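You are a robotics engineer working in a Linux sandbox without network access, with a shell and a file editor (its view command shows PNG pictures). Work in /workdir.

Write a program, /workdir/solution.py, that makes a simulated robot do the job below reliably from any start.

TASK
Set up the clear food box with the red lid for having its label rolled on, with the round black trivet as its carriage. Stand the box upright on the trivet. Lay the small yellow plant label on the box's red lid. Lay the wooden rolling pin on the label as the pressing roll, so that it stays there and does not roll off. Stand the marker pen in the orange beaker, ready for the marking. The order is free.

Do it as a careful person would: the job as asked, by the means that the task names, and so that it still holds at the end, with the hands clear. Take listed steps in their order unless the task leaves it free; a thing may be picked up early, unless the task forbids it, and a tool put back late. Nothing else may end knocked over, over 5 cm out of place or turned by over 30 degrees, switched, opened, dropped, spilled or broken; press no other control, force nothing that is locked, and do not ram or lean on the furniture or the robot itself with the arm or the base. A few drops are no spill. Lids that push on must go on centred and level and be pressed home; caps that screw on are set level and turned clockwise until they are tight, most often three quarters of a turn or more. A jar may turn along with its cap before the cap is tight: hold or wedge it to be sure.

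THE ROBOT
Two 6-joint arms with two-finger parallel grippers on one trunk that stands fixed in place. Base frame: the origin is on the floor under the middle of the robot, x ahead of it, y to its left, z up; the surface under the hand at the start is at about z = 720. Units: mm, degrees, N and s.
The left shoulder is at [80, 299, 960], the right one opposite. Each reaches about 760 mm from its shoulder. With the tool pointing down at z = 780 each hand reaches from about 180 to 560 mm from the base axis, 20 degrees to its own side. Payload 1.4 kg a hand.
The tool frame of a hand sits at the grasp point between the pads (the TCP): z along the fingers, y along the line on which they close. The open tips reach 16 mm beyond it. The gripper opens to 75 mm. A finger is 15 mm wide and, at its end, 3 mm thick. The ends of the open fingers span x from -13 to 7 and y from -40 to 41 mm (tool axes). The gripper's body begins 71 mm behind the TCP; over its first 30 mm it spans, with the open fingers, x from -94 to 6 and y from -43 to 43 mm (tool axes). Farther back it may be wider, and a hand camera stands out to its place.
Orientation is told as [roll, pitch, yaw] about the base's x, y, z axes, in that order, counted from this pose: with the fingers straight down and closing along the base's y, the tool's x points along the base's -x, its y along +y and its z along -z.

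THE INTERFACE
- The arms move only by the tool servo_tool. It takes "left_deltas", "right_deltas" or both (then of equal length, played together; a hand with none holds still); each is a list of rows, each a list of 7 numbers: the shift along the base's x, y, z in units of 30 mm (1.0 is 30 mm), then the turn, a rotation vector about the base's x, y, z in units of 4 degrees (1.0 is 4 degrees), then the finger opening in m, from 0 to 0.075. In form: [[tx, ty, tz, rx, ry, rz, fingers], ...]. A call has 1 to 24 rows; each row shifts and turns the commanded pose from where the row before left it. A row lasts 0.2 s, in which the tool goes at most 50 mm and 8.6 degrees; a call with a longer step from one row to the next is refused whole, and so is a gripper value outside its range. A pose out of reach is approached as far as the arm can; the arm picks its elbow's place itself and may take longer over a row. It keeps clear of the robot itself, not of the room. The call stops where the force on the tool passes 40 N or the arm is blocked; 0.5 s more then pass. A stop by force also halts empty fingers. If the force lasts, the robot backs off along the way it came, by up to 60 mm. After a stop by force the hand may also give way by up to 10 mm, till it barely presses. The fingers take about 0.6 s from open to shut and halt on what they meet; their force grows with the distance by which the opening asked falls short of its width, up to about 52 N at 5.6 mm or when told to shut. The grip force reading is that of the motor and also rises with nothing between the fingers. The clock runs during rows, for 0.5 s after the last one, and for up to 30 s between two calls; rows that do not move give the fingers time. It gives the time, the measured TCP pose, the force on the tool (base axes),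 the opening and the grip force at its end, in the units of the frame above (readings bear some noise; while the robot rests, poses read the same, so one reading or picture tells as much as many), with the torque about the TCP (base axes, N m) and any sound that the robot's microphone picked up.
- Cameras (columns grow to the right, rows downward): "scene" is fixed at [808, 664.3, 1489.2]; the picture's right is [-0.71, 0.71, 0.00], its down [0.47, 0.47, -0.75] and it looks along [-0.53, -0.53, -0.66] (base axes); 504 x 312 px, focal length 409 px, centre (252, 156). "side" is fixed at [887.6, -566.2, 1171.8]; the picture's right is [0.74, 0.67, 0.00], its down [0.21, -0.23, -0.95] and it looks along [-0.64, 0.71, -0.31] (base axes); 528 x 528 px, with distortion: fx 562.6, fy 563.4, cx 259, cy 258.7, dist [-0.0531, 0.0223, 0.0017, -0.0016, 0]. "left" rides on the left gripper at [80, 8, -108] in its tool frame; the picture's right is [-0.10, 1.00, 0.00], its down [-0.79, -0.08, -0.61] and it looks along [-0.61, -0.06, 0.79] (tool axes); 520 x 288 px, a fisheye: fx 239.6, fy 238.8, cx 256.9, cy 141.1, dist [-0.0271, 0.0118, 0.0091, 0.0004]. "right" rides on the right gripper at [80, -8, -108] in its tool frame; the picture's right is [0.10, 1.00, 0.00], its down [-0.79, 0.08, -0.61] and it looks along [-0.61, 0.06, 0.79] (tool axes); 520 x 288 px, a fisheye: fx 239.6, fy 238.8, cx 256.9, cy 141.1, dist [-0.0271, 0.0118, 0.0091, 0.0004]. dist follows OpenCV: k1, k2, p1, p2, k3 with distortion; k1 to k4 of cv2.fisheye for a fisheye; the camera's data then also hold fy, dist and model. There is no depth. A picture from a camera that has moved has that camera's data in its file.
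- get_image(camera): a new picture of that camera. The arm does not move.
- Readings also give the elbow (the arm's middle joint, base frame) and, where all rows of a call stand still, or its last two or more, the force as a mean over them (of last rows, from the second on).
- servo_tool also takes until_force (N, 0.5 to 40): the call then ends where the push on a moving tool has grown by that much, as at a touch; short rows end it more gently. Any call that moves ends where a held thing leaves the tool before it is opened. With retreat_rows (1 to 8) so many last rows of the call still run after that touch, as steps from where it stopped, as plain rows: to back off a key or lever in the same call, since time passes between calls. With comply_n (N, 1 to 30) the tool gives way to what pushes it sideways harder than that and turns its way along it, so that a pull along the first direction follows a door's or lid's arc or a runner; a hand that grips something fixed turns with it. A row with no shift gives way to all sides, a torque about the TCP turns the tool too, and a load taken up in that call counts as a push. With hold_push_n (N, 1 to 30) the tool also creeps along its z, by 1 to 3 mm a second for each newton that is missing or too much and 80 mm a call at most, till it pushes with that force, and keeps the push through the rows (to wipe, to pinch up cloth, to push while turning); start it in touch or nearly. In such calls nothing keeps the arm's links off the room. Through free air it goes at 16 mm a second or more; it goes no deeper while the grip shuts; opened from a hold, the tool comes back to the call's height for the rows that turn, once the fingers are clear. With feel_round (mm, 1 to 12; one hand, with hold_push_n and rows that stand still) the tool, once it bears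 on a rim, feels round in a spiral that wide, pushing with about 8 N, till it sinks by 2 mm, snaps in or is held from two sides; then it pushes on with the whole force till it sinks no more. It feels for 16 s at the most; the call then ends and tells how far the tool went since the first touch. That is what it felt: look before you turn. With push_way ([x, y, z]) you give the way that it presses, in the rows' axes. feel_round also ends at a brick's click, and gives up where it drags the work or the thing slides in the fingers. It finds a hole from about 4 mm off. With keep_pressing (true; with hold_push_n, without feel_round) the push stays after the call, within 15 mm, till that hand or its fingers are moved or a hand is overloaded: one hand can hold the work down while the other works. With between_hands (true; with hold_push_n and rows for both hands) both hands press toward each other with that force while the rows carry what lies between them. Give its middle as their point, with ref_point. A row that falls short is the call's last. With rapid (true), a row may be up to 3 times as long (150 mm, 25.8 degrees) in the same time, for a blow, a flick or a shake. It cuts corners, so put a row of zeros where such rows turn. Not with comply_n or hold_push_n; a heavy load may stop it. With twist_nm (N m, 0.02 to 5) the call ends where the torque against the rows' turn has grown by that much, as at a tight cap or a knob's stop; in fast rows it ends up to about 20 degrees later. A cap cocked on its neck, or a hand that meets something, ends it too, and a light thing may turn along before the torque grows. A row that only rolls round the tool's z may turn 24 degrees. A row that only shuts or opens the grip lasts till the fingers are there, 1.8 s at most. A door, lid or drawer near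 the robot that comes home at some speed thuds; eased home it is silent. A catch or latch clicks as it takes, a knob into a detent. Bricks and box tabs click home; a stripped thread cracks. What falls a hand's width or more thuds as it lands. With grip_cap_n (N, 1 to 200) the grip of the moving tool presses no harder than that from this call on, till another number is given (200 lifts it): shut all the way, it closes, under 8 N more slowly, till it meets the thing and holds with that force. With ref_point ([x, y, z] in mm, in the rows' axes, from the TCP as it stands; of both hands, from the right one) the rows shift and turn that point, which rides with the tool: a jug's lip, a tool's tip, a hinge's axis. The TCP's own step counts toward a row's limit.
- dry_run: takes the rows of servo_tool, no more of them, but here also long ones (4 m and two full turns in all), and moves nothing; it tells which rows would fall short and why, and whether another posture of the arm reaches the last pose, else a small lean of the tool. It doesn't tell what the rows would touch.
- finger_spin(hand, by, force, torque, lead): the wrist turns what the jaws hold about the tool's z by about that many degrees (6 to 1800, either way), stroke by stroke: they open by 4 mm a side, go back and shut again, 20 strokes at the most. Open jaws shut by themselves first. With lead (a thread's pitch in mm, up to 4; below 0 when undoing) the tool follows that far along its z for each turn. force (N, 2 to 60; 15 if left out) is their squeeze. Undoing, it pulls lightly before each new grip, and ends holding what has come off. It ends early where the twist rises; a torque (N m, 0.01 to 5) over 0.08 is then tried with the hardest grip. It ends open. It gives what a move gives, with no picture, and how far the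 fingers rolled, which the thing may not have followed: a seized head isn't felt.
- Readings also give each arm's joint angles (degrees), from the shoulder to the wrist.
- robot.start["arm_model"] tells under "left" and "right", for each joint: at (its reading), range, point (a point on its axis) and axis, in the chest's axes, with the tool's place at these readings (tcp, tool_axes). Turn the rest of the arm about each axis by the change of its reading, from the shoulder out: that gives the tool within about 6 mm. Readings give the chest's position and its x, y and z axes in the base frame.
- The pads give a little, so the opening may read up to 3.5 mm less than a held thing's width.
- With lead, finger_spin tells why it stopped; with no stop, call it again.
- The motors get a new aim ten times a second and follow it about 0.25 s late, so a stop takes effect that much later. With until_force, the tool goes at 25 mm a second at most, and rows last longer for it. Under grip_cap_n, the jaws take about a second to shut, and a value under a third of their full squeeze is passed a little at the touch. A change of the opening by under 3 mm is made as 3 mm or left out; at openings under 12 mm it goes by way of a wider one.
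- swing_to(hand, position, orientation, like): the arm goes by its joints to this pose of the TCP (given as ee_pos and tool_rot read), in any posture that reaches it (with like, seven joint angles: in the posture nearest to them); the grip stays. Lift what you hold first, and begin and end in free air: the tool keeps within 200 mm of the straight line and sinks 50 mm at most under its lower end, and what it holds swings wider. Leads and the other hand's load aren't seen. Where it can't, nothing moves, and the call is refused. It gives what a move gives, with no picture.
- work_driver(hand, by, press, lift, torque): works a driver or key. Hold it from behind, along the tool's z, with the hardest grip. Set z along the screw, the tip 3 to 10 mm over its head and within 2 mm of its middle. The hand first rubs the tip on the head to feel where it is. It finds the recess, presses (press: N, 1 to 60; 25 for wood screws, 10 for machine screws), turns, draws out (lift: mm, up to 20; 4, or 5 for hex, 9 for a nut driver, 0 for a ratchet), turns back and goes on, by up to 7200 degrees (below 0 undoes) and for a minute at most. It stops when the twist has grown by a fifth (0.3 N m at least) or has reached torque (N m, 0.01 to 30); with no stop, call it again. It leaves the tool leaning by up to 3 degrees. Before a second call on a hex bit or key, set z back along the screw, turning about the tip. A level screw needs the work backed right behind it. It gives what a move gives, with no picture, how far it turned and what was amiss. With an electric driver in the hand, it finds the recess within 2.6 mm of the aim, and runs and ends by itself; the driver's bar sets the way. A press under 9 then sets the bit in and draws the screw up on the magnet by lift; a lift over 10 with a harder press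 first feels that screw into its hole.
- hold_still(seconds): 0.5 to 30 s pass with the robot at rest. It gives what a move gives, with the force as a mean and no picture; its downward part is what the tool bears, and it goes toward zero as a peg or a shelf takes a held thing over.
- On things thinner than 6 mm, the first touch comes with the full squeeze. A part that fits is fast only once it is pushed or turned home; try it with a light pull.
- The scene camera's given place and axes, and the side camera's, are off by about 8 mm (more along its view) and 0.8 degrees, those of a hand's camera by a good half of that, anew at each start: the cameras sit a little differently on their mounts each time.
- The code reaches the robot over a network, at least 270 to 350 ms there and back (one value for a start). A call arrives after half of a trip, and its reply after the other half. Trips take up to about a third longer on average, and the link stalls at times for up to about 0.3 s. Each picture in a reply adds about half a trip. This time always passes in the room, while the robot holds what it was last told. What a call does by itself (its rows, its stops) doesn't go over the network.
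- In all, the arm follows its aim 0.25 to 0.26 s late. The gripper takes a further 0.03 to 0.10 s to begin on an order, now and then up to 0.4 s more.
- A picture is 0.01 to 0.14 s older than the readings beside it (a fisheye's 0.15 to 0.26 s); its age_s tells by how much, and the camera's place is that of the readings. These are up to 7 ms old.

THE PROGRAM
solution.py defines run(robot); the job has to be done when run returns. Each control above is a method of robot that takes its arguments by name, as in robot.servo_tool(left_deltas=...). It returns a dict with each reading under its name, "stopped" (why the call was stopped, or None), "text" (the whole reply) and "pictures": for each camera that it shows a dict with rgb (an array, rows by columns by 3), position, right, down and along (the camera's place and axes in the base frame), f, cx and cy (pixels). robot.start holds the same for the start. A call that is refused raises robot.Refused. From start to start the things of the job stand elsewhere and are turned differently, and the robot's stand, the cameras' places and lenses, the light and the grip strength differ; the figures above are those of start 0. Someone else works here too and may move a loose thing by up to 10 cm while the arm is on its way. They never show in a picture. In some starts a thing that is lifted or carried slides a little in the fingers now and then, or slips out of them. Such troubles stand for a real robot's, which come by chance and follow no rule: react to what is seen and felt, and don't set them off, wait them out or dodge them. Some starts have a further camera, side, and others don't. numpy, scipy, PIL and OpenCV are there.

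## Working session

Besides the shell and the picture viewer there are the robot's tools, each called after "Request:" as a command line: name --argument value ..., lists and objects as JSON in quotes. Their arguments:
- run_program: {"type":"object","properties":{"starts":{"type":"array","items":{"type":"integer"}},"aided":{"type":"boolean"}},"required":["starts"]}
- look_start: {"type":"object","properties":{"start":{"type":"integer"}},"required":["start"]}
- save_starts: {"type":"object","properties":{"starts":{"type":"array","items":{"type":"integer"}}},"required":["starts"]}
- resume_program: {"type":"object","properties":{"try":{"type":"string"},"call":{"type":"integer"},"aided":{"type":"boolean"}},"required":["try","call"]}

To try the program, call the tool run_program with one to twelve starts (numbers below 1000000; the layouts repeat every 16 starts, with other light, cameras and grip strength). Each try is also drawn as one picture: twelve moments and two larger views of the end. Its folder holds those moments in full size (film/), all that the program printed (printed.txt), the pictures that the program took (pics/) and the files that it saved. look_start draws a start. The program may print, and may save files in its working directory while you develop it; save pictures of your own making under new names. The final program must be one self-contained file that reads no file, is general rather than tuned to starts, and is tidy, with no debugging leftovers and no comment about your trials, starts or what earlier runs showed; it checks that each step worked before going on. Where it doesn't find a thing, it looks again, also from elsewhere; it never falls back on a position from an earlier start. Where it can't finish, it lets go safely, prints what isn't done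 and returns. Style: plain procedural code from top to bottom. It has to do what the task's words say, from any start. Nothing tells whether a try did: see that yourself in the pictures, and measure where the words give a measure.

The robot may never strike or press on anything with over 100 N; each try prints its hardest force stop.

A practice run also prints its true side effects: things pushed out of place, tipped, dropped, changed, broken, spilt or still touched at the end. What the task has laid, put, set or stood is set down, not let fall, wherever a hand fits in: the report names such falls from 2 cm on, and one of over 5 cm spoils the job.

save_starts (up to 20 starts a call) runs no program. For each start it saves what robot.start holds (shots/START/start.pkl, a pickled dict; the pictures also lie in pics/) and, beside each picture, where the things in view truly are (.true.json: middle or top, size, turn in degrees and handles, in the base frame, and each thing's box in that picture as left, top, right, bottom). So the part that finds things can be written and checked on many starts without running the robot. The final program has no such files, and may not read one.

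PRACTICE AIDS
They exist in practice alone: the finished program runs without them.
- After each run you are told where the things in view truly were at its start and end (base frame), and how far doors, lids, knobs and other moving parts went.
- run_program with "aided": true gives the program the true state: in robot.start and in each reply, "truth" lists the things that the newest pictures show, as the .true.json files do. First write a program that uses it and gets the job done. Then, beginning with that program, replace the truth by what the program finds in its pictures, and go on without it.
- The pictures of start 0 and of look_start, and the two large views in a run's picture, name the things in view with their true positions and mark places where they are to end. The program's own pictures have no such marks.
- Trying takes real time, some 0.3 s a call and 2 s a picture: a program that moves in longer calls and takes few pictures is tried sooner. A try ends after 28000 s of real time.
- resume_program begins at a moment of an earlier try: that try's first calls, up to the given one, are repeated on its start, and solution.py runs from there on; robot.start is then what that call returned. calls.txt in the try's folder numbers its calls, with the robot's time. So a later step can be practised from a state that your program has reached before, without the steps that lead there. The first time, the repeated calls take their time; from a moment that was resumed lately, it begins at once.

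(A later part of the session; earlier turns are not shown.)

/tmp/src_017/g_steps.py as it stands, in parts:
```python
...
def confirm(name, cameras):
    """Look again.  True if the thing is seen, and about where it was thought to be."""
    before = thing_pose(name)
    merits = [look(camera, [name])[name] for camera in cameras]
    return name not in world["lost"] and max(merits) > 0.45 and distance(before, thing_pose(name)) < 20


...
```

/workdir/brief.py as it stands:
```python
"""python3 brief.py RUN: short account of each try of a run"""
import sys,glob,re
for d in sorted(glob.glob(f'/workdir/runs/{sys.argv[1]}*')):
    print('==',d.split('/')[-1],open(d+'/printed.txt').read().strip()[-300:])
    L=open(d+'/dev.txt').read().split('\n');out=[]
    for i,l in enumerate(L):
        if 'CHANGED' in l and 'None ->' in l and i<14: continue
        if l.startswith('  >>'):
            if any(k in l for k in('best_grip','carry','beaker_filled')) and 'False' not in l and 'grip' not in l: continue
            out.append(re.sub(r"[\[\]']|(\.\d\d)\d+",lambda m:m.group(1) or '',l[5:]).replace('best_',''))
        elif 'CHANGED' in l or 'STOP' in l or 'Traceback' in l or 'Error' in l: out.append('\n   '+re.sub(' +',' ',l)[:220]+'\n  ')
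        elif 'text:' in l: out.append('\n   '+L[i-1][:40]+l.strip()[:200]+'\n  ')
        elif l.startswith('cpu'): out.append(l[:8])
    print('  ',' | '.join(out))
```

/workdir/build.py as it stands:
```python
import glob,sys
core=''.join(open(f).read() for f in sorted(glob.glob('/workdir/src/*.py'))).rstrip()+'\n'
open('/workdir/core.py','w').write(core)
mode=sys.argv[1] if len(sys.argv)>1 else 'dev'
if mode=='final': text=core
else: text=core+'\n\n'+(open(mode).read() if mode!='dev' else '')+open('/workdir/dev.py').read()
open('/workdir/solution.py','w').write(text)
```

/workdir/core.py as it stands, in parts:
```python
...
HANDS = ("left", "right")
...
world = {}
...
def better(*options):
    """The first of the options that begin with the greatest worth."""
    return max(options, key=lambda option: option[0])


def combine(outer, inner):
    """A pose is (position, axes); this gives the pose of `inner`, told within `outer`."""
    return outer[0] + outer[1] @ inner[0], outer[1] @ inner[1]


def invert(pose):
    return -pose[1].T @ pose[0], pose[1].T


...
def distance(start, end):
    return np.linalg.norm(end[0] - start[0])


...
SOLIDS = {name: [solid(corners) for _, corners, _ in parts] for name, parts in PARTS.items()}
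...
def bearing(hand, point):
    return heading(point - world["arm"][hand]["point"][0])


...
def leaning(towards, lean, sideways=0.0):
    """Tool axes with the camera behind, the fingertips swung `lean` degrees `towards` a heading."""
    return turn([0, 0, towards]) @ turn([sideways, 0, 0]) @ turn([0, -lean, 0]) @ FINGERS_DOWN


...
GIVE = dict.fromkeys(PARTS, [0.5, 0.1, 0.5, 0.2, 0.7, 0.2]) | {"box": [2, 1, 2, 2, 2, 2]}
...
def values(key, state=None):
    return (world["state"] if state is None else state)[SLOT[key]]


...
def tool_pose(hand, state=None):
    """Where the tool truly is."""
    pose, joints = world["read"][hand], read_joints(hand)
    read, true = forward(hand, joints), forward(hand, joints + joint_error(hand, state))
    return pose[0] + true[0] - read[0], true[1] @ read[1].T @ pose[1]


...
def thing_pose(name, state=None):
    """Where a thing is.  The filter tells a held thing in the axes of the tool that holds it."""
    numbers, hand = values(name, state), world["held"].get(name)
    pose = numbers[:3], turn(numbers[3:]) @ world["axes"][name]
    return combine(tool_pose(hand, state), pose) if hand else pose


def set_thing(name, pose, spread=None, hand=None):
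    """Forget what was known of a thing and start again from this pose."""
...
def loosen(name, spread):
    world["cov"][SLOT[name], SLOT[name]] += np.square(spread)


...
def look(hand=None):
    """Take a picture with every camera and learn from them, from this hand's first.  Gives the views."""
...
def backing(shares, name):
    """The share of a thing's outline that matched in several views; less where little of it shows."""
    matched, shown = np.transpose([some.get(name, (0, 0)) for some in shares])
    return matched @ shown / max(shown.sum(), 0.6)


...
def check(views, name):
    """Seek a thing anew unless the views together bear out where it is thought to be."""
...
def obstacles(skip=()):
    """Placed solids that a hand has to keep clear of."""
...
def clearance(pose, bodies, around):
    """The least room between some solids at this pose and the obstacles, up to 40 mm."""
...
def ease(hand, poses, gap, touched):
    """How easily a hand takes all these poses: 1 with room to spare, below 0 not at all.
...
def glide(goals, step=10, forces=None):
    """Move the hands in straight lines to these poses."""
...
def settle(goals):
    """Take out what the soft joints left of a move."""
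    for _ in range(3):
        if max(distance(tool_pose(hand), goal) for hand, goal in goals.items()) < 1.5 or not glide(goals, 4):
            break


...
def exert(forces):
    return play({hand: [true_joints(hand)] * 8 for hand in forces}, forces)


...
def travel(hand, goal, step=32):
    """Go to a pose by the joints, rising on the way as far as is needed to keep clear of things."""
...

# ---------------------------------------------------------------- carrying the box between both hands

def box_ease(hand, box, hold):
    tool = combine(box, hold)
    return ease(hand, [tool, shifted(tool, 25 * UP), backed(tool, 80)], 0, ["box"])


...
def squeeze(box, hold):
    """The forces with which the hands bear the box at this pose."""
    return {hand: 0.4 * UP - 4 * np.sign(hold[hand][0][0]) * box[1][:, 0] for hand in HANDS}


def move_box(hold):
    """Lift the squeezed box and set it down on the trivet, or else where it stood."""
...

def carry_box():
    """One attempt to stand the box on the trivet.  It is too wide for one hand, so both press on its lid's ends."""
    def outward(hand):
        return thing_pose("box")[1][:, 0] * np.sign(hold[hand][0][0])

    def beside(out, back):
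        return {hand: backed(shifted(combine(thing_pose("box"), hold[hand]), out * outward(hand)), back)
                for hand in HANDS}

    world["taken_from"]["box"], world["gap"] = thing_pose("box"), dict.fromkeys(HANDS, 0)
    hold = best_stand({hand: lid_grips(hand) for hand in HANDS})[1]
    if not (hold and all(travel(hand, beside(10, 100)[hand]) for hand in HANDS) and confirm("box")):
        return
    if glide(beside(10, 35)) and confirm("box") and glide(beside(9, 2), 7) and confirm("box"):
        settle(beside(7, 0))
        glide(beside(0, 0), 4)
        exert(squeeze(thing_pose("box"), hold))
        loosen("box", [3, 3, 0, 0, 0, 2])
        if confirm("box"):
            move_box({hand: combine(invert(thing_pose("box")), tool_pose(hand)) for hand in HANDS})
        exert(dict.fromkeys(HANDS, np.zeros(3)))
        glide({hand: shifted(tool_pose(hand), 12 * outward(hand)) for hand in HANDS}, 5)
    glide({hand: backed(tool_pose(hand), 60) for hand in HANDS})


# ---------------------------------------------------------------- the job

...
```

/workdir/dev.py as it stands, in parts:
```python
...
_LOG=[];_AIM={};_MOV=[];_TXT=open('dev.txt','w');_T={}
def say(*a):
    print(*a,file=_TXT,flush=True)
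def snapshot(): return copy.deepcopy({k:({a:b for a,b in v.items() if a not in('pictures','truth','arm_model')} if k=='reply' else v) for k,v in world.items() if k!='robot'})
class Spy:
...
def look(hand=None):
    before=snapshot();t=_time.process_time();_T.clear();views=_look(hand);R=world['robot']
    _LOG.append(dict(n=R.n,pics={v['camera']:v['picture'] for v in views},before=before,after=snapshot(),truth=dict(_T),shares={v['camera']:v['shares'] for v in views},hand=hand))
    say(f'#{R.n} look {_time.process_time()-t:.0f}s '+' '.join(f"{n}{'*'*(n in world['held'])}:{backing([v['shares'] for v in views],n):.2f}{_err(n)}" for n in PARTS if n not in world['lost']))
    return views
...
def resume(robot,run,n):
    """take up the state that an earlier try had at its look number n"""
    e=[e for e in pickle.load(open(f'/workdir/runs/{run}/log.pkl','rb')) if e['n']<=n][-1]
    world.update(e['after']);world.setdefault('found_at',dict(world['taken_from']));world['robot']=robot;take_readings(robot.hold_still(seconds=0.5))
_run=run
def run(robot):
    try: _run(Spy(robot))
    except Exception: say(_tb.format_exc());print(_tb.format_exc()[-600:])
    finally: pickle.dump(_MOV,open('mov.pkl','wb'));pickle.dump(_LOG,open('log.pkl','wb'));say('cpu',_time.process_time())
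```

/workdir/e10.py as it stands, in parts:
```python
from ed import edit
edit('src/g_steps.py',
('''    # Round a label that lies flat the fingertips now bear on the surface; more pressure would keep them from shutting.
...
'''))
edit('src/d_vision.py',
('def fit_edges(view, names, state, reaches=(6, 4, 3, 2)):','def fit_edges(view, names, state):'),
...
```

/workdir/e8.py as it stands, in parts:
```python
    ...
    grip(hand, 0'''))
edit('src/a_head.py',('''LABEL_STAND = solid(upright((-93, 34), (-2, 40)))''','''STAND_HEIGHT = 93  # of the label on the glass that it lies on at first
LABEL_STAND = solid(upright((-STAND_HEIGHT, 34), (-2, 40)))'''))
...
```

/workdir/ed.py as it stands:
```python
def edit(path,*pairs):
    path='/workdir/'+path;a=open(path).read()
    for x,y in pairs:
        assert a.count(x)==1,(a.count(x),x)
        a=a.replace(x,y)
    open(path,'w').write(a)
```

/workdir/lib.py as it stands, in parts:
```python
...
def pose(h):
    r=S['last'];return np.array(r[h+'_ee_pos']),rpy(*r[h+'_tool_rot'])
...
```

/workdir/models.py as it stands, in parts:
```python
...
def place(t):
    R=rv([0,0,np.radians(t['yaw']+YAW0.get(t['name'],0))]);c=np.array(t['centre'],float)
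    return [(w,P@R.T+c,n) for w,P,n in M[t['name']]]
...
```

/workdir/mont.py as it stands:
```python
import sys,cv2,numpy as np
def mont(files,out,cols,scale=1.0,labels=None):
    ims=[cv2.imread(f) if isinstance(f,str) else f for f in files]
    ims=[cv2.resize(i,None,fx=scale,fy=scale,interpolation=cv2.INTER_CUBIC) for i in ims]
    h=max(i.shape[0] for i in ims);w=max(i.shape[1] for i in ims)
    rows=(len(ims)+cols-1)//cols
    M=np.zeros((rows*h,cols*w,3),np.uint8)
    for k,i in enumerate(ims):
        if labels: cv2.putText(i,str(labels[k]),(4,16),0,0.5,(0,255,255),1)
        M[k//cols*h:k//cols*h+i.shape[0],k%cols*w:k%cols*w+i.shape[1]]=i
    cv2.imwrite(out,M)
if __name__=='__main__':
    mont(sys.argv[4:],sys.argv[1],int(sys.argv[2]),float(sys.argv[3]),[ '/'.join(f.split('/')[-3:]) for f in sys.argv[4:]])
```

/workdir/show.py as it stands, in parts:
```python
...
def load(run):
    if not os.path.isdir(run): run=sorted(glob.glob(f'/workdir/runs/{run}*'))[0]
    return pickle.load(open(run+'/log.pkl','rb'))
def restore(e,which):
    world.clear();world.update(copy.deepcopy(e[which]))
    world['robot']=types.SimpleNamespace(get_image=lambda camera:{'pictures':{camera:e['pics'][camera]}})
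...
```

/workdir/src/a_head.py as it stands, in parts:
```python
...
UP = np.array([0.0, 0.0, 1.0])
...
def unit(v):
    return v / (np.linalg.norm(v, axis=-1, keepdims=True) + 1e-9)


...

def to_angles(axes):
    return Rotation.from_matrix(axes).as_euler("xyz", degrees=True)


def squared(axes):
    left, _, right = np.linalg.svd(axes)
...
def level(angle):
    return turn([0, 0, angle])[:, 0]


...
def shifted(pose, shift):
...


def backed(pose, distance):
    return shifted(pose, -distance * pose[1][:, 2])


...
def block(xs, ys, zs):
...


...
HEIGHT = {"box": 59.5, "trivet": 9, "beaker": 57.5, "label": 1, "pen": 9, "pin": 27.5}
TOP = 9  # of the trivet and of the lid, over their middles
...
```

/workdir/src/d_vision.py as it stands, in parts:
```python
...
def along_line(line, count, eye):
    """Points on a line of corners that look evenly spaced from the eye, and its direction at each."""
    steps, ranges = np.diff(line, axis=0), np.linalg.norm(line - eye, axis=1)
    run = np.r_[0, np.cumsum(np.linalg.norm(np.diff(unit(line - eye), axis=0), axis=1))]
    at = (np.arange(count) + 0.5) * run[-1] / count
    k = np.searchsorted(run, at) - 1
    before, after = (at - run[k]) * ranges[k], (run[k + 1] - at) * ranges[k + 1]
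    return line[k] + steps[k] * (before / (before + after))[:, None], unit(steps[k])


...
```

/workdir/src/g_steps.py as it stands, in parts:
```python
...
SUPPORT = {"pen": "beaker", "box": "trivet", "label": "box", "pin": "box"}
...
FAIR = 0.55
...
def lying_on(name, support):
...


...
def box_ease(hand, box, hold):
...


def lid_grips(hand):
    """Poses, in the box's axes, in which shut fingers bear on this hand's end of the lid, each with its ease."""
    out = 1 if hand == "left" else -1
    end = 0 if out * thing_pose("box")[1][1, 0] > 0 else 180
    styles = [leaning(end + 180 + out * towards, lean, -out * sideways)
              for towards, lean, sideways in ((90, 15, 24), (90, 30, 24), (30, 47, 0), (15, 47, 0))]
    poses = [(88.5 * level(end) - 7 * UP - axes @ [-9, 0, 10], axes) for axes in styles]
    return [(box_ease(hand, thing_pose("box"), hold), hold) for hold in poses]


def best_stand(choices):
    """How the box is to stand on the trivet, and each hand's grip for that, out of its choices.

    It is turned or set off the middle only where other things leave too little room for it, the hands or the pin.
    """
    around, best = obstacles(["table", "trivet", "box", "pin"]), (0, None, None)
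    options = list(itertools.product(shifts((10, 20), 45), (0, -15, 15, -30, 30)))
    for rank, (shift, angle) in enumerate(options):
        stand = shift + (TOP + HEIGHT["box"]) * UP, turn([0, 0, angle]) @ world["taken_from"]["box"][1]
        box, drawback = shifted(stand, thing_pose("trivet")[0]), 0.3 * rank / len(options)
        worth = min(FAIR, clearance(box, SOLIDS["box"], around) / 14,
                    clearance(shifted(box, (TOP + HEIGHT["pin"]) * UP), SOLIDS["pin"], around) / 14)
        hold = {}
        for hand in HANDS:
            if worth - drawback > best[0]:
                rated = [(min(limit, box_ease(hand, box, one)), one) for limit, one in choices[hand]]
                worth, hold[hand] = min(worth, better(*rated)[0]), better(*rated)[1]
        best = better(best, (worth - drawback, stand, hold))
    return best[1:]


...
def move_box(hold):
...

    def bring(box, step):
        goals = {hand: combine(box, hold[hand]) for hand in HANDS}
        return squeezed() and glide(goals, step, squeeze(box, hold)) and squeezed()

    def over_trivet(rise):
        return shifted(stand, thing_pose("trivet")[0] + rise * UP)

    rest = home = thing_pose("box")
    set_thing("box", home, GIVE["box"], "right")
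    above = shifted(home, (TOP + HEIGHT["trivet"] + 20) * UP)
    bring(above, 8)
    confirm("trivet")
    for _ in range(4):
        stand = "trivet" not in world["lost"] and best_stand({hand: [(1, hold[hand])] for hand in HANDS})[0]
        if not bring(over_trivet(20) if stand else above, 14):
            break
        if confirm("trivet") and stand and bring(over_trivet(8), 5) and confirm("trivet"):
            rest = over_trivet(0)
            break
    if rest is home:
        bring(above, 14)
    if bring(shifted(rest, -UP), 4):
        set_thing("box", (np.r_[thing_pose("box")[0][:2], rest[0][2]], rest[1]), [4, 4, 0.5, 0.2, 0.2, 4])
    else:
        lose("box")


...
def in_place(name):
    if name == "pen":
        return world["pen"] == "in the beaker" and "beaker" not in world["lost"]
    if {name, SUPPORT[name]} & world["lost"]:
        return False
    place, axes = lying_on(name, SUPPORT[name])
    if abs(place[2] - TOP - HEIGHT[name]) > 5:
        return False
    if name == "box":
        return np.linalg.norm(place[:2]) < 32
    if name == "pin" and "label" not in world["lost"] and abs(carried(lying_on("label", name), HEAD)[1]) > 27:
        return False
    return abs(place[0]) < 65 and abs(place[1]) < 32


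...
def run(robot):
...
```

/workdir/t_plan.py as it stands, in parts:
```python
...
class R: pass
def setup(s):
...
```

```bash
cd /workdir && for d in runs/033*; do echo $d; grep -E '==|STOP|Error' $d/dev.txt | cut -c1-220; done
```

```text
runs/033_start0
  == 90 15 24 z-4 [84 -1 -3] [-83   0  -6] | 4: z18 t1 | 3: z18 t1 | 2.3: z18 t6 | 1.7: z14 t12 | 1.2: z0 t0
  == 90 15 24 z-9 [77  2 -7] [-77  -6  -7] | 4: z0 t0
  == 90 15 24 z-14 [ 84   2 -14] [-82  -6 -12] | 4: z16 t1 | 3: z18 t0 | 2.3: z18 t0 | 1.7: z18 t0 | 1.2: z18 t1
  == 90 30 24 z-4 [84 -1 -4] [-84  -2  -2] | 4: z17 t1 | 3: z16 t1 | 2.3: z16 t1 | 1.7: z16 t2 | 1.2: z15 t1
  == 90 30 24 z-9 [84 -1 -9] [-83  -1  -9] | 4: z17 t0 | 3: z17 t1 | 2.3: z17 t0 | 1.7: z17 t0 | 1.2: z14 t2
  == 90 30 24 z-14 [ 85   0 -14] [-82   2 -15] | 4: z15 t1 | 3: z16 t1 | 2.3: z16 t1 | 1.7: z13 t3 | 1.2: z10 t5
  == 60 30 24 z-4 [83  0 -5] [-84  -1  -3] | 4: z17 t1 | 3: z17 t1 | 2.3: z17 t1 | 1.7: z17 t1 | 1.2: z14 t5
  == 60 30 24 z-9 [ 84  -1 -10] [-82  -2 -10] | 4: z18 t1 | 3: z19 t1 | 2.3: z19 t1 | 1.7: z19 t1 | 1.2: z19 t1
  == 60 30 24 z-14 [ 84  -3 -12] [-81   1 -15] | 4: z17 t3 | 3: z17 t3 | 2.3: z18 t2 | 1.7: z18 t3 | 1.2: z18 t3
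runs/033_start12
  == 75 25 30 z-14 [ 83  -2 -15] [-84   0 -14] | 4: z17 t1 | 3: z18 t0 | 2.3: z18 t0 | 1.7: z17 t1 | 1.2: z15 t2
  == 75 25 30 z-9 [83 -2 -8] [-84   0 -10] | 4: z17 t0 | 3: z16 t1 | 2.3: z16 t1 | 1.7: z16 t1 | 1.2: z11 t9
  == 75 25 30 z-4 [84  0 -3] [-85   1  -4] | 4: z17 t1 | 3: z17 t2 | 2.3: z16 t3 | 1.7: z16 t4 | 1.2: z14 t11
  == 60 20 35 z-14 [ 82   0 -15] [-86 -13 -13] | 4: z16 t13 | 3: z16 t14 | 2.3: z12 t18 | 1.7: z12 t19 | 1.2: z12 t19
  == 60 20 35 z-9 [ 82  -2 -10] [-85   2  -9] | 4: z20 t0 | 3: z21 t0 | 2.3: z21 t1 | 1.7: z17 t2 | 1.2: z17 t2
  == 60 20 35 z-4 [83  0 -6] [-86   3  -6] | 4: z19 t1 | 3: z19 t1 | 2.3: z20 t1 | 1.7: z15 t2 | 1.2: z0 t0
  == 50 35 24 z-14 [ 86   1 -13] [-79   1 -14] | 4: z15 t2 | 3: z16 t2 | 2.3: z16 t2 | 1.7: z9 t6 | 1.2: z8 t6
  == 50 35 24 z-9 [83 -1 -7] [-82   1 -10] | 4: z18 t1 | 3: z19 t1 | 2.3: z19 t1 | 1.7: z20 t1 | 1.2: z0 t0
  == 50 35 24 z-4 [83  1 -3] [-84   0  -2] | 4: z17 t2 | 3: z17 t2 | 2.3: z18 t2 | 1.7: z0 t0
runs/033_start6
  == 75 25 30 z-4 [83  0 -2] [-85   3  -6] | 4: z18 t1 | 3: z18 t1 | 2.3: z18 t1 | 1.7: z18 t1 | 1.2: z0 t0
  == 75 25 30 z-9 [ 85  11 -11] [-86  -9  -9] | 4: z17 t4 | 3: z14 t6 | 2.3: z12 t7 | 1.7: z12 t7 | 1.2: z9 t8
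  == 75 25 30 z-14 [ 83  -2 -13] [-83   4 -16] | 4: z18 t1 | 3: z18 t0 | 2.3: z17 t0 | 1.7: z18 t0 | 1.2: z16 t1
  == 60 20 35 z-4 [82  1 -4] [-85   0  -2] | 4: z18 t3 | 3: z18 t1 | 2.3: z19 t1 | 1.7: z19 t1 | 1.2: z19 t1
  == 60 20 35 z-9 [67  1  1] [-71   5  -5] | 4: z0 t0
  == skip 60 20 35
  == skip 50 35 24
  == skip 50 35 24
  == skip 50 35 24
runs/033_start9
  == 90 15 24 z-14 [ 83   0 -14] [-80   1 -16] | 4: z16 t2 | 3: z17 t1 | 2.3: z17 t1 | 1.7: z16 t2 | 1.2: z11 t6
  == 90 15 24 z-9 [84 -2 -9] [-82   0  -9] | 4: z18 t1 | 3: z18 t1 | 2.3: z19 t1 | 1.7: z17 t2 | 1.2: z12 t11
  == 90 15 24 z-4 [84  1 -4] [-83   1  -7] | 4: z15 t9 | 3: z14 t9 | 2.3: z12 t17 | 1.7: z8 t14 | 1.2: z7 t14
  == 90 30 24 z-14 [ 84   1 -14] [-81   2 -15] | 4: z18 t0 | 3: z18 t0 | 2.3: z18 t0 | 1.7: z18 t1 | 1.2: z10 t8
  == 90 30 24 z-9 [84 -3 -7] [-83  -1  -9] | 4: z18 t1 | 3: z19 t0 | 2.3: z18 t1 | 1.7: z16 t2 | 1.2: z11 t6
  == 90 30 24 z-4 [84  0 -4] [-83   0  -3] | 4: z18 t1 | 3: z17 t2 | 2.3: z17 t4 | 1.7: z16 t10 | 1.2: z0 t0
  == 60 30 24 z-14 [ 84  -3 -12] [-76   5 -13] | 4: z0 t0
  == 60 30 24 z-9 [83  0 -9] [-83   0  -9] | 4: z18 t3 | 3: z19 t4 | 2.3: z19 t4 | 1.7: z19 t4 | 1.2: z15 t6
  == 60 30 24 z-4 [83 -1 -4] [-84   0  -4] | 4: z18 t2 | 3: z19 t2 | 2.3: z16 t3 | 1.7: z0 t0
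```

```bash
cd /workdir && python3 build.py dev && cat > t_firm.py <<'E'
from show import *
for d in sorted(sum((glob.glob(f'/workdir/runs/{a}*') for a in sys.argv[1:]),[])):
    if not os.path.exists(d+'/log.pkl'): continue
    L=load(d);out=[]
    for i,e in enumerate(L):
        if 'box' in e['after']['held'] and 'box' not in L[i-1]['after']['held']:
            restore(L[i-1],'after');hold={h:combine(invert(thing_pose('box')),tool_pose(h)) for h in HANDS}
            restore(e,'before');world['detail']={};core.steady_picture=lambda c:e['pics'][c]
            loosen('box',[3]*6);views=look();box=thing_pose('box')
            out.append(f"b {backing([v['shares'] for v in views],'box'):.2f} slid {[round(float(distance(combine(box,hold[h]),tool_pose(h))),1) for h in HANDS]} roll {np.degrees(box[1][2,1]):.0f} pitch {np.degrees(box[1][2,0]):.0f} true {e['truth']['box'][2]}")
    print(d.split('/')[-1][:3],d[-2:],*out,flush=True)
E
python3 t_firm.py 021 024 025 029
```

```text
021 t1 b 0.78 slid [1.5, 2.4] roll 0 pitch -2 true 3
021 13 b 0.87 slid [2.7, 0.4] roll 0 pitch -2 true 2
021 t4 b 0.89 slid [3.5, 1.4] roll 1 pitch -2 true 2
021 t9 b 0.86 slid [1.2, 0.8] roll 2 pitch -2 true 2
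024 16 b 0.90 slid [1.4, 0.4] roll 1 pitch -2 true 2
024 19 b 0.84 slid [7.8, 1.5] roll 1 pitch -4 true 4
024 22 b 0.89 slid [1.5, 0.6] roll 1 pitch -3 true 3
024 23 b 0.45 slid [33.9, 14.3] roll 0 pitch -7 true 0 b 0.87 slid [2.6, 1.5] roll 1 pitch -3 true 3
024 24 b 0.78 slid [1.3, 0.3] roll 1 pitch -1 true 2
024 26 b 0.88 slid [1.3, 1.1] roll 1 pitch -4 true 4
024 30 b 0.92 slid [2.9, 0.9] roll 1 pitch -4 true 4
024 31 b 0.87 slid [1.7, 0.8] roll 1 pitch -3 true 3
025 27 b 0.87 slid [7.8, 2.4] roll 2 pitch -5 true 5
025 33 b 0.85 slid [2.4, 1.2] roll 2 pitch -2 true 3
025 35 b 0.85 slid [4.7, 2.4] roll 0 pitch -4 true 4
025 39 b 0.83 slid [4.3, 3.0] roll 1 pitch -4 true 3
025 40 b 0.73 slid [2.8, 0.3] roll 2 pitch -2 true 2
025 42 b 0.85 slid [1.5, 0.6] roll 1 pitch -2 true 3
025 45 b 0.85 slid [5.8, 2.6] roll -1 pitch -5 true 4
025 47 b 0.84 slid [2.2, 0.9] roll 2 pitch -3 true 4
029 56 b 0.34 slid [23.6, 5.6] roll 8 pitch -5 true 32
029 57 b 0.85 slid [3.3, 0.8] roll 1 pitch -1 true 2
029 58 b 0.89 slid [3.4, 0.6] roll 1 pitch -3 true 4
029 59 b 0.85 slid [9.3, 2.1] roll 2 pitch -5 true 5
029 60 b 0.91 slid [2.7, 0.7] roll 1 pitch -3 true 3
029 61 b 0.89 slid [4.6, 3.0] roll 0 pitch -5 true 5
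029 64 b 0.93 slid [2.2, 1.5] roll 1 pitch -3 true 3
029 65 b 0.76 slid [1.2, 1.3] roll 2 pitch -2 true 3
029 67 b 0.89 slid [4.3, 2.3] roll 1 pitch -3 true 3
```

```bash
cd /workdir && cat > e11.py <<'E'
from ed import edit
s=open('src/g_steps.py').read()
a=s.index('def lid_grips(hand):');b=s.index('def best_stand(')
s=s[:a]+'''def lid_grips(hand):
    """Poses, in the box's axes, in which shut fingers bear on this hand's end of the lid, each with its ease.

    The corner of the fingertips that touches has to lie on the box's middle line, or the box would roll.
    """
    out = 1 if hand == "left" else -1
    end = 0 if out * thing_pose("box")[1][1, 0] > 0 else 180
    options = []
    for towards, lean, sideways, limit in ((90, 30, 24, 1), (75, 28, 28, 1), (60, 30, 24, 1), (90, 15, 24, FAIR),
                                           (50, 38, 22, FAIR)):
        axes = leaning(end + 180 + out * towards, lean, -out * sideways)
        corners = block((-7, 5), (-3, 3), (16,)) @ axes.T
        touching = np.average(corners, axis=0, weights=np.exp(-corners @ level(end)))
        hold = 84 * level(end) - 10 * UP - touching, axes
        options.append((min(limit, box_ease(hand, thing_pose("box"), hold)), hold))
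    return options


'''+s[b:]
a=s.index('    rest = home = thing_pose("box")');b=s.index('    if bring(shifted(rest, -UP), 4):')
s=s[:a]+'''    def firm():
        """Whether the box is seen to hang level at both hands."""
        loosen("box", [3] * 6)
        views = look()
        check(views, "trivet")
        slid = max(distance(combine(thing_pose("box"), hold[hand]), tool_pose(hand)) for hand in HANDS)
        seen = backing([view["shares"] for view in views], "box") > 0.4
        return seen and slid < 8 and abs(thing_pose("box")[1][2, 1]) < 0.2

    rest = home = thing_pose("box")
    set_thing("box", home, GIVE["box"], "right")
    above = shifted(home, (TOP + HEIGHT["trivet"] + 20) * UP)
    if bring(shifted(home, 16 * UP), 5) and firm() and bring(above, 8) and firm():
        for _ in range(4):
            stand = "trivet" not in world["lost"] and best_stand({hand: [(1, hold[hand])] for hand in HANDS})[0]
            if not bring(over_trivet(20) if stand else above, 14):
                break
            if confirm("trivet") and stand and bring(over_trivet(8), 5) and confirm("trivet"):
                rest = over_trivet(0)
                break
        if rest is home:
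            bring(above, 14)
'''+s[b:]
open('src/g_steps.py','w').write(s)
edit('src/g_steps.py',('''    place, axes = lying_on(name, SUPPORT[name])
    if abs(place[2]''','''    place = lying_on(name, SUPPORT[name])[0]
    if abs(place[2]'''))
edit('src/a_head.py',('''def to_angles(axes):
    return Rotation.from_matrix(axes).as_euler("xyz", degrees=True)


''',''),('''def backed(pose, distance):
    return shifted(pose, -distance * pose[1][:, 2])''','''def backed(pose, length):
    return shifted(pose, -length * pose[1][:, 2])'''))
edit('src/d_vision.py',('''    run = np.r_[0, np.cumsum(np.linalg.norm(np.diff(unit(line - eye), axis=0), axis=1))]
    at = (np.arange(count) + 0.5) * run[-1] / count
    k = np.searchsorted(run, at) - 1
    before, after = (at - run[k]) * ranges[k], (run[k + 1] - at) * ranges[k + 1]''','''    arc = np.r_[0, np.cumsum(np.linalg.norm(np.diff(unit(line - eye), axis=0), axis=1))]
    at = (np.arange(count) + 0.5) * arc[-1] / count
    k = np.searchsorted(arc, at) - 1
    before, after = (at - arc[k]) * ranges[k], (arc[k + 1] - at) * ranges[k + 1]'''))
E
python3 e11.py && python3 build.py dev && grep -n to_angles *.py | head -3; (python3 t_mc2.py box 1 4 > v/mc_box.txt &  python3 t_mc2.py trivet 1 4 > v/mc_tri.txt; wait); cat v/mc_box.txt v/mc_tri.txt
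```

```text
e11.py:51:edit('src/a_head.py',('''def to_angles(axes):
x_rel.py:16:        put(hand,'pin',st,'box');say('  >> tool',to_angles(tool_pose(hand)[1]@FINGERS_DOWN))
 0 1.00/00/r0/a0 | 1.00/00/r0/a0 1.00/00/r0/a0 1.00/00/r0/a0 0.51/30/r0/a0
 1 1.00/00/r0/a15 | 0.59/10/r0/a0 NONE(534,-296) NONE(497,-284) NONE(532,-289)
 2 1.00/00/r0/a0 | 0.63/10/r0/a0 NONE(506,-265) 1.00/10/r0/a0 1.00/00/r0/a0
 3 1.00/00/r0/a0 | 0.50/40/r0/a0 NONE(445,-320) 0.71/40/r0/a0 0.60/40/r0/a0
 4 1.00/00/r0/a0 | NONE(503,-270) 0.65/00/r0/a0 0.71/00/r0/a-15 0.14/40/r0/a0(518,-301)
 5 0.77/00/r0/a0 | NONE(425,-311) NONE(462,-326) NONE(492,-358) NONE(421,-327)
 6 1.00/00/r0/a0 | 0.58/03/r0/a-15 0.59/03/r0/a15 1.00/00/r0/a0 1.00/00/r0/a15
 7 0.48/00/r0/a0 | 1.00/00/r0/a0 1.00/00/r0/a0 0.48/40/r0/a0 1.00/10/r0/a0
 8 1.00/00/r0/a0 | 0.49/00/r0/a0 1.00/00/r0/a0 NONE(532,-249) 0.65/10/r0/a0
 9 1.00/00/r0/a0 | 1.00/00/r0/a0 1.00/00/r0/a0 1.00/03/r0/a15 1.00/00/r0/a0
10 1.00/00/r0/a0 | 0.84/00/r0/a0 1.00/00/r0/a0 0.47/00/r0/a0 0.86/10/r0/a0
11 0.56/10/r0/a0 | 0.76/10/r0/a0 1.00/10/r0/a0 NONE(433,-370) NONE(450,-352)
12 1.00/00/r0/a0 | 1.00/00/r0/a0 1.00/00/r0/a0 1.00/00/r0/a0 0.70/01/r0/a-15
13 0.96/00/r0/a0 | 0.41/40/r0/a0 0.77/00/r0/a0 0.56/40/r0/a0 NONE(566,-239)
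14 1.00/00/r0/a0 | 1.00/00/r0/a0 1.00/00/r0/a0 1.00/00/r0/a0 0.82/00/r0/a0
15 1.00/00/r0/a0 | NONE(518,-267) NONE(575,-251) 0.60/10/r0/a0 1.00/00/r0/a0
box share <0: 0.25 <0.3: 0.265625 <0.55: 0.359375
 0 1.00/00/r0/a0 | 1.00/00/r0/a0 0.79/00/r0/a15 1.00/00/r0/a15 1.00/00/r0/a0
 1 1.00/00/r0/a15 | 1.00/00/r0/a15 1.00/00/r0/a0 1.00/00/r0/a0 0.96/00/r0/a15
 2 1.00/00/r0/a0 | 1.00/00/r0/a0 1.00/00/r0/a15 1.00/00/r0/a0 1.00/00/r0/a0
 3 1.00/00/r0/a0 | 1.00/00/r0/a15 1.00/00/r0/a15 1.00/00/r0/a15 0.99/00/r0/a30
 4 1.00/00/r0/a0 | 0.70/00/r10/a15 1.00/00/r0/a15 1.00/00/r0/a0 1.00/00/r0/a15
 5 0.77/00/r0/a0 | 0.77/00/r0/a0 0.77/00/r0/a15 0.77/00/r0/a0 0.77/00/r0/a15
 6 1.00/00/r0/a0 | 0.92/00/r0/a30 0.97/00/r0/a15 0.78/00/r0/a30 1.00/00/r0/a0
 7 0.48/00/r0/a0 | 0.48/00/r0/a15 0.48/00/r0/a15 0.48/00/r0/a0 0.48/00/r0/a15
 8 1.00/00/r0/a0 | 1.00/00/r0/a15 1.00/00/r0/a0 1.00/00/r0/a15 1.00/00/r0/a15
 9 1.00/00/r0/a0 | 1.00/00/r0/a15 1.00/00/r0/a15 1.00/00/r0/a15 1.00/00/r0/a15
10 1.00/00/r0/a0 | NONE(636,26) 0.71/00/r10/a0 0.60/00/r0/a15 0.53/00/r0/a15
11 0.56/10/r0/a0 | 0.56/10/r0/a0 0.56/10/r0/a0 0.56/10/r0/a15 0.56/10/r0/a15
12 1.00/00/r0/a0 | 1.00/00/r0/a15 1.00/00/r0/a15 1.00/00/r0/a15 1.00/00/r0/a15
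13 0.96/00/r0/a0 | 0.96/00/r0/a0 0.96/00/r0/a0 0.96/00/r0/a0 0.96/00/r0/a0
14 1.00/00/r0/a0 | 1.00/00/r0/a15 1.00/00/r0/a15 0.79/00/r0/a30 1.00/00/r0/a0
15 1.00/00/r0/a0 | 0.61/00/r20/a15 0.48/00/r10/a15 0.54/00/r10/a15 0.50/00/r20/a15
trivet share <0: 0.015625 <0.3: 0.015625 <0.55: 0.140625
```

```bash
cd /workdir && cat > t_sty.py <<'E'
import os
os.environ['OMP_NUM_THREADS']='1';os.environ['OPENBLAS_NUM_THREADS']='1'
from t_plan import *
S=list(itertools.product((90,75,60,50),(25,30,35,40,45),(20,25,30,35)))
hand='left';R={}
for s in (5,7,11,13,15,4):
  for extra in (0,25):
    setup(s);out=1;box=thing_pose('box');end=0 if out*box[1][1,0]>0 else 180;stand=(thing_pose('trivet')[0]+68.5*UP,box[1])
    box=shifted(box,extra*level(bearing(hand,box[0])))
    for t,l,w in S:
        axes=leaning(end+180+out*t,l,-out*w);c=block((-7,5),(-3,3),(16,))@axes.T
        hold=84*level(end)-10*UP-np.average(c,axis=0,weights=np.exp(-c@level(end))),axes
        R.setdefault((t,l,w),[]).append(min(box_ease(hand,box,hold),box_ease(hand,stand,hold)))
for k in sorted(R,key=lambda k:-np.clip(R[k],-.2,.7).mean())[:28]: print(k,' '.join('  - ' if x<0 else '%4.1f'%x for x in R[k]))
E
python3 t_sty.py
```

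```text
(90, 30, 35)  0.8  0.9  1.0  0.6  0.8  0.7  1.0  1.0  1.0  1.0  0.8  1.0
(90, 30, 30)  1.0  0.6  0.8  0.2  0.9  0.4  1.0  0.8  1.0  0.9  1.0  1.0
(90, 25, 35)  1.0  0.6  0.8  0.1  0.9  0.4  1.0  0.7  1.0  0.8  1.0  1.0
(75, 35, 30)  0.5  0.8  0.9  0.4  0.5  0.6  0.9  0.9  1.0  0.9  0.5  0.9
(75, 35, 35)  0.3  0.8  1.0  0.6  0.3  0.7  0.8  0.9  0.9  1.0  0.3  0.8
(90, 35, 30)  0.4  0.6  1.0  0.6  0.4  0.6  0.8  1.0  0.8  1.0  0.4  0.6
(90, 35, 25)  0.6  0.6  0.8  0.2  0.6  0.3  1.0  0.9  0.9  0.9  0.6  0.8
(50, 40, 25)  0.8  0.5  0.6   -   0.8  0.3  0.8  0.6  0.8  0.7  0.8  0.8
(75, 35, 25)  0.5  0.6  0.7   -   0.5  0.3  0.9  0.8  1.0  0.8  0.5  1.0
(60, 40, 30)  0.2  0.8  0.8  0.5  0.2  0.7  0.8  0.8  0.8  0.8  0.2  0.8
(60, 40, 25)  0.3  0.8  0.9  0.4  0.3  0.6  0.8  0.9  0.9  0.9  0.3  0.8
(50, 40, 20)  0.7  0.5  0.6   -   0.7  0.2  1.0  0.6  1.0  0.7  0.7  1.0
(60, 35, 30)  0.8  0.5  0.6   -   0.8  0.3  0.8  0.5  0.8  0.6  0.8  0.8
(60, 40, 20)  0.3  0.7  0.8  0.3  0.3  0.5  0.7  0.8  0.9  0.9  0.3  0.8
(50, 45, 25)  0.1  0.7  1.0  0.5  0.1  0.6  0.7  0.9  0.8  1.0  0.1  0.7
(50, 45, 30)  0.1  0.7  0.7  0.5  0.1  0.7  0.7  0.7  0.7  0.7  0.1  0.7
(75, 30, 30)  0.9  0.4  0.6   -   0.8  0.0  1.0  0.5  1.0  0.6  1.0  1.0
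(90, 35, 35)  0.2  0.4  0.8  0.8  0.2  0.4  0.6  1.0  0.6  1.0  0.2  0.5
(75, 30, 35)  0.6  0.6  0.6   -   0.6  0.4  0.6  0.6  0.6  0.6  0.6  0.6
(75, 35, 20)  0.6  0.3  0.6   -   0.6   -   1.0  0.6  1.0  0.7  0.6  1.0
(90, 30, 25)  0.8  0.2  0.5   -   0.6   -   1.0  0.6  1.0  0.7  1.0  1.0
(60, 35, 25)  0.9  0.4  0.5   -   0.7   -   0.9  0.5  1.0  0.6  0.9  1.0
(50, 45, 20)  0.0  0.6  0.9  0.5  0.0  0.5  0.6  0.9  0.7  1.0  0.0  0.6
(90, 35, 20)  0.7  0.2  0.6   -   0.5   -   1.0  0.6  1.0  0.8  0.7  0.9
(50, 40, 30)  0.5  0.5  0.5   -   0.5  0.4  0.5  0.5  0.5  0.5  0.5  0.5
(90, 25, 30)  0.8  0.3  0.5   -   0.7   -   0.9  0.5  1.0  0.6  1.0  1.0
(60, 35, 20)  0.8  0.1  0.4   -   0.6   -   0.9  0.4  1.0  0.5  0.9  0.9
(60, 35, 35)  0.5  0.5  0.5   -   0.5  0.4  0.5  0.5  0.5  0.5  0.5  0.5
```

```bash
cd /workdir && cat > e12.py <<'E'
from ed import edit
edit('src/g_steps.py',('''    for towards, lean, sideways, limit in ((90, 30, 24, 1), (75, 28, 28, 1), (60, 30, 24, 1), (90, 15, 24, FAIR),
                                           (50, 38, 22, FAIR)):
''','''    for towards, lean, sideways in ((90, 30, 25), (90, 30, 34), (75, 30, 28), (60, 30, 24), (90, 15, 24)):
'''),('options.append((min(limit, box_ease(hand, thing_pose("box"), hold)), hold))','options.append((min(box_ease(hand, thing_pose("box"), hold), 0.8), hold))'))
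edit('dev.py',('''    _LOG.append(dict(n=R.n,pics={v['camera']:v['picture'] for v in views},''','''    for v in views:
        if isinstance(v['picture']['rgb'],np.ndarray): v['packed']=dict(v['picture'],rgb=cv2.imencode('.jpg',np.ascontiguousarray(v['picture']['rgb']).astype(np.uint8),[cv2.IMWRITE_JPEG_QUALITY,98,cv2.IMWRITE_JPEG_SAMPLING_FACTOR,cv2.IMWRITE_JPEG_SAMPLING_FACTOR_444])[1])
    _LOG.append(dict(n=R.n,pics={v['camera']:v['packed'] for v in views},'''),
("say('cpu',_time.process_time())","say('cpu',_time.process_time(),'MB',__import__('resource').getrusage(0).ru_maxrss//1024)"))
edit('show.py',("    return pickle.load(open(run+'/log.pkl','rb'))","""    L=pickle.load(open(run+'/log.pkl','rb'))
    for e in L:
        for p in e['pics'].values():
            if p['rgb'].ndim<3: p['rgb']=cv2.imdecode(p['rgb'],1)
    return L"""))
edit('brief.py',("out.append(l[:8])","out.append(l[:7]+l[l.find(' MB'):])"))
E
python3 e12.py && python3 build.py dev && (python3 t_mc2.py box 1 4 > v/mc_box.txt &  python3 t_mc2.py trivet 1 4 > v/mc_tri.txt; wait); cat v/mc_box.txt; tail -1 v/mc_tri.txt; python3 - <<'E'
import pickle
L=pickle.load(open('/workdir/runs/029_start56/log.pkl','rb'));e=L[3]
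for k,v in e.items(): print(k,len(pickle.dumps(v)))
for k,v in e['after'].items(): print('  ',k,len(pickle.dumps(v)))
p=e['pics']['left'];print({k:(getattr(v,'dtype',None),getattr(v,'shape',None)) for k,v in p.items()})
E
```

```text
 0 1.00/00/r0/a0 | 1.00/00/r0/a0 1.00/00/r0/a0 1.00/00/r0/a0 0.51/40/r0/a0
 1 1.00/00/r0/a15 | 1.00/10/r0/a0 NONE(534,-296) NONE(497,-284) 0.67/10/r0/a0
 2 1.00/00/r0/a0 | 0.96/10/r0/a0 0.47/10/r0/a15 1.00/00/r0/a0 1.00/00/r0/a0
 3 1.00/00/r0/a0 | 0.79/10/r0/a0 NONE(445,-320) 0.96/10/r0/a0 0.80/10/r0/a0
 4 1.00/00/r0/a0 | 0.20/10/r0/a15(503,-270) 1.00/10/r0/a0 0.66/00/r0/a-15 0.63/10/r0/a0
 5 0.82/00/r0/a0 | NONE(425,-311) NONE(462,-326) NONE(492,-358) 0.12/10/r0/a0(421,-327)
 6 1.00/00/r0/a0 | 1.00/04/r0/a15 0.59/04/r0/a15 1.00/00/r0/a0 1.00/00/r0/a15
 7 0.95/10/r0/a0 | 1.00/00/r0/a0 1.00/00/r0/a0 0.82/10/r0/a0 0.97/00/r0/a0
 8 1.00/00/r0/a0 | 0.84/10/r0/a15 1.00/00/r0/a0 0.45/10/r0/a0 0.57/10/r0/a0
 9 1.00/00/r0/a0 | 1.00/00/r0/a0 1.00/00/r0/a0 1.00/04/r0/a15 1.00/00/r0/a0
10 1.00/00/r0/a0 | 0.76/00/r0/a0 1.00/00/r0/a0 0.88/10/r0/a0 1.00/10/r0/a0
11 0.83/10/r0/a0 | 0.98/10/r0/a0 0.86/00/r0/a0 NONE(433,-370) 0.51/10/r0/a0
12 1.00/00/r0/a0 | 1.00/00/r0/a0 1.00/00/r0/a0 1.00/00/r0/a0 0.65/02/r0/a-15
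13 0.99/00/r0/a0 | 0.85/10/r0/a0 0.68/00/r0/a0 0.83/10/r0/a0 NONE(566,-239)
14 1.00/00/r0/a0 | 1.00/00/r0/a0 1.00/00/r0/a0 1.00/00/r0/a0 0.74/00/r0/a0
15 1.00/00/r0/a0 | NONE(518,-267) NONE(575,-251) 1.00/10/r0/a0 1.00/00/r0/a0
box share <0: 0.15625 <0.3: 0.1875 <0.55: 0.25
trivet share <0: 0.015625 <0.3: 0.015625 <0.55: 0.0625
n 5
pics 2208600
before 3004934
after 3004934
truth 1138
shares 936
hand 19
   reply 1777
   read 457
   axes 790
   lost 5
   held 5
   seen_at 293
   detail 2942540
   found_at 5
   taken_from 5
   pen 22
   state 823
   cov 56601
   arm 1626
   gap 42
   lead 293
   force 193
   fixed 31
   mount 457
{'position': (dtype('float64'), (3,)), 'right': (dtype('float64'), (3,)), 'down': (dtype('float64'), (3,)), 'along': (dtype('float64'), (3,)), 'f': (None, None), 'cx': (None, None), 'cy': (None, None), 'fy': (None, None), 'dist': (dtype('float64'), (4,)), 'model': (None, None), 'age_s': (None, None), 'rgb': (dtype('uint8'), (288, 520, 3))}
```

```bash
cd /workdir && cat > e13.py <<'E'
from ed import edit
s=open('src/g_steps.py').read()
a=s.index('def carry_box():');b=s.index('# ---------------------------------------------------------------- the job')
s=s[:a]+'''def pushing_grip(choices):
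    """Where one hand cannot reach its end of the box, the grip with which the other can push the box nearer."""
    box, around = thing_pose("box"), obstacles(["table", "box"])
    for hand, other in itertools.permutations(HANDS):
        worth, hold = better(*choices[hand])
        pushed = shifted(box, -PUSH * np.sign(hold[0][0]) * box[1][:, 0])
        if worth > 0.2 > better(*choices[other])[0] and clearance(pushed, SOLIDS["box"], around) > 5:
            return {hand: hold}
    return None


def carry_box():
    """One attempt to stand the box on the trivet.  It is too wide for one hand, so both press on its lid's ends."""
    def outward(hand):
        return thing_pose("box")[1][:, 0] * np.sign(hold[hand][0][0])

    def beside(out, back):
        return {hand: backed(shifted(combine(thing_pose("box"), hold[hand]), out * outward(hand)), back)
                for hand in hold}

    world["taken_from"]["box"], world["gap"] = thing_pose("box"), dict.fromkeys(HANDS, 0)
    choices = {hand: lid_grips(hand) for hand in HANDS}
    hold = pushing_grip(choices) or best_stand(choices)[1]
    if not (hold and all(travel(hand, beside(10, 100)[hand]) for hand in hold) and confirm("box")):
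        return
    if glide(beside(10, 35)) and confirm("box") and glide(beside(9, 2), 7) and confirm("box"):
        settle(beside(7, 0))
        if len(hold) == 1:
            glide(beside(-PUSH, 0), 3)
            set_thing("box", shifted(thing_pose("box"), -PUSH * outward(*hold)), [8, 8, 0.5, 0.2, 0.2, 8])
        else:
            glide(beside(0, 0), 4)
            exert(squeeze(thing_pose("box"), hold))
            loosen("box", [3, 3, 0, 0, 0, 2])
            if confirm("box"):
                move_box({hand: combine(invert(thing_pose("box")), tool_pose(hand)) for hand in HANDS})
            exert(dict.fromkeys(HANDS, np.zeros(3)))
        glide({hand: shifted(tool_pose(hand), 12 * outward(hand)) for hand in hold}, 5)
    glide({hand: backed(tool_pose(hand), 60) for hand in hold})


'''+s[b:]
open('src/g_steps.py','w').write(s)
edit('src/g_steps.py',('''carrying the box between both hands

''','''carrying the box between both hands

PUSH = 35  # how far the box is pushed at a time where one hand cannot reach it


'''))
edit('dev.py',("for k,v in world.items() if k!='robot'})","for k,v in world.items() if k not in('robot','detail')})"),
("world.update(e['after']);","world.update(e['after']);world['detail']={};"))
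edit('show.py',("world.update(copy.deepcopy(e[which]))","world.update(copy.deepcopy(e[which]));world['detail']={}"))
E
python3 e13.py && python3 build.py dev && sed -n '/^def lid_grips/,/^# ---.*the job/p' core.py
```

```text
def lid_grips(hand):
    """Poses, in the box's axes, in which shut fingers bear on this hand's end of the lid, each with its ease.

    The corner of the fingertips that touches has to lie on the box's middle line, or the box would roll.
    """
    out = 1 if hand == "left" else -1
    end = 0 if out * thing_pose("box")[1][1, 0] > 0 else 180
    options = []
    for towards, lean, sideways in ((90, 30, 25), (90, 30, 34), (75, 30, 28), (60, 30, 24), (90, 15, 24)):
        axes = leaning(end + 180 + out * towards, lean, -out * sideways)
        corners = block((-7, 5), (-3, 3), (16,)) @ axes.T
        touching = np.average(corners, axis=0, weights=np.exp(-corners @ level(end)))
        hold = 84 * level(end) - 10 * UP - touching, axes
        options.append((min(box_ease(hand, thing_pose("box"), hold), 0.8), hold))
    return options


def best_stand(choices):
    """How the box is to stand on the trivet, and each hand's grip for that, out of its choices.

    It is turned or set off the middle only where other things leave too little room for it, the hands or the pin.
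    """
    around, best = obstacles(["table", "trivet", "box", "pin"]), (0, None, None)
    options = list(itertools.product(shifts((10, 20), 45), (0, -15, 15, -30, 30)))
    for rank, (shift, angle) in enumerate(options):
        stand = shift + (TOP + HEIGHT["box"]) * UP, turn([0, 0, angle]) @ world["taken_from"]["box"][1]
        box, drawback = shifted(stand, thing_pose("trivet")[0]), 0.3 * rank / len(options)
        worth = min(FAIR, clearance(box, SOLIDS["box"], around) / 14,
                    clearance(shifted(box, (TOP + HEIGHT["pin"]) * UP), SOLIDS["pin"], around) / 14)
        hold = {}
        for hand in HANDS:
            if worth - drawback > best[0]:
                rated = [(min(limit, box_ease(hand, box, one)), one) for limit, one in choices[hand]]
                worth, hold[hand] = min(worth, better(*rated)[0]), better(*rated)[1]
        best = better(best, (worth - drawback, stand, hold))
    return best[1:]


def squeeze(box, hold):
    """The forces with which the hands bear the box at this pose."""
    return {hand: 0.4 * UP - 4 * np.sign(hold[hand][0][0]) * box[1][:, 0] for hand in HANDS}


def move_box(hold):
    """Lift the squeezed box and set it down on the trivet, or else where it stood."""
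    def squeezed():
        return world["force"]["left"].any() and distance(*map(tool_pose, HANDS)) > distance(*hold.values()) - 20

    def bring(box, step):
        goals = {hand: combine(box, hold[hand]) for hand in HANDS}
        return squeezed() and glide(goals, step, squeeze(box, hold)) and squeezed()

    def over_trivet(rise):
        return shifted(stand, thing_pose("trivet")[0] + rise * UP)

    def firm():
        """Whether the box is seen to hang level at both hands."""
        loosen("box", [3] * 6)
        views = look()
        check(views, "trivet")
        slid = max(distance(combine(thing_pose("box"), hold[hand]), tool_pose(hand)) for hand in HANDS)
        seen = backing([view["shares"] for view in views], "box") > 0.4
        return seen and slid < 8 and abs(thing_pose("box")[1][2, 1]) < 0.2

    rest = home = thing_pose("box")
    set_thing("box", home, GIVE["box"], "right")
    above = shifted(home, (TOP + HEIGHT["trivet"] + 20) * UP)
    if bring(shifted(home, 16 * UP), 5) and firm() and bring(above, 8) and firm():
        for _ in range(4):
            stand = "trivet" not in world["lost"] and best_stand({hand: [(1, hold[hand])] for hand in HANDS})[0]
            if not bring(over_trivet(20) if stand else above, 14):
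                break
            if confirm("trivet") and stand and bring(over_trivet(8), 5) and confirm("trivet"):
                rest = over_trivet(0)
                break
        if rest is home:
            bring(above, 14)
    if bring(shifted(rest, -UP), 4):
        set_thing("box", (np.r_[thing_pose("box")[0][:2], rest[0][2]], rest[1]), [4, 4, 0.5, 0.2, 0.2, 4])
    else:
        lose("box")


def pushing_grip(choices):
    """Where one hand cannot reach its end of the box, the grip with which the other can push the box nearer."""
    box, around = thing_pose("box"), obstacles(["table", "box"])
    for hand, other in itertools.permutations(HANDS):
        worth, hold = better(*choices[hand])
        pushed = shifted(box, -PUSH * np.sign(hold[0][0]) * box[1][:, 0])
        if worth > 0.2 > better(*choices[other])[0] and clearance(pushed, SOLIDS["box"], around) > 5:
            return {hand: hold}
    return None


def carry_box():
    """One attempt to stand the box on the trivet.  It is too wide for one hand, so both press on its lid's ends."""
    def outward(hand):
        return thing_pose("box")[1][:, 0] * np.sign(hold[hand][0][0])

    def beside(out, back):
        return {hand: backed(shifted(combine(thing_pose("box"), hold[hand]), out * outward(hand)), back)
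                for hand in hold}

    world["taken_from"]["box"], world["gap"] = thing_pose("box"), dict.fromkeys(HANDS, 0)
    choices = {hand: lid_grips(hand) for hand in HANDS}
    hold = pushing_grip(choices) or best_stand(choices)[1]
    if not (hold and all(travel(hand, beside(10, 100)[hand]) for hand in hold) and confirm("box")):
        return
    if glide(beside(10, 35)) and confirm("box") and glide(beside(9, 2), 7) and confirm("box"):
        settle(beside(7, 0))
        if len(hold) == 1:
            glide(beside(-PUSH, 0), 3)
            set_thing("box", shifted(thing_pose("box"), -PUSH * outward(*hold)), [8, 8, 0.5, 0.2, 0.2, 8])
        else:
            glide(beside(0, 0), 4)
            exert(squeeze(thing_pose("box"), hold))
            loosen("box", [3, 3, 0, 0, 0, 2])
            if confirm("box"):
                move_box({hand: combine(invert(thing_pose("box")), tool_pose(hand)) for hand in HANDS})
            exert(dict.fromkeys(HANDS, np.zeros(3)))
        glide({hand: shifted(tool_pose(hand), 12 * outward(hand)) for hand in hold}, 5)
    glide({hand: backed(tool_pose(hand), 60) for hand in hold})


# ---------------------------------------------------------------- the job
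```

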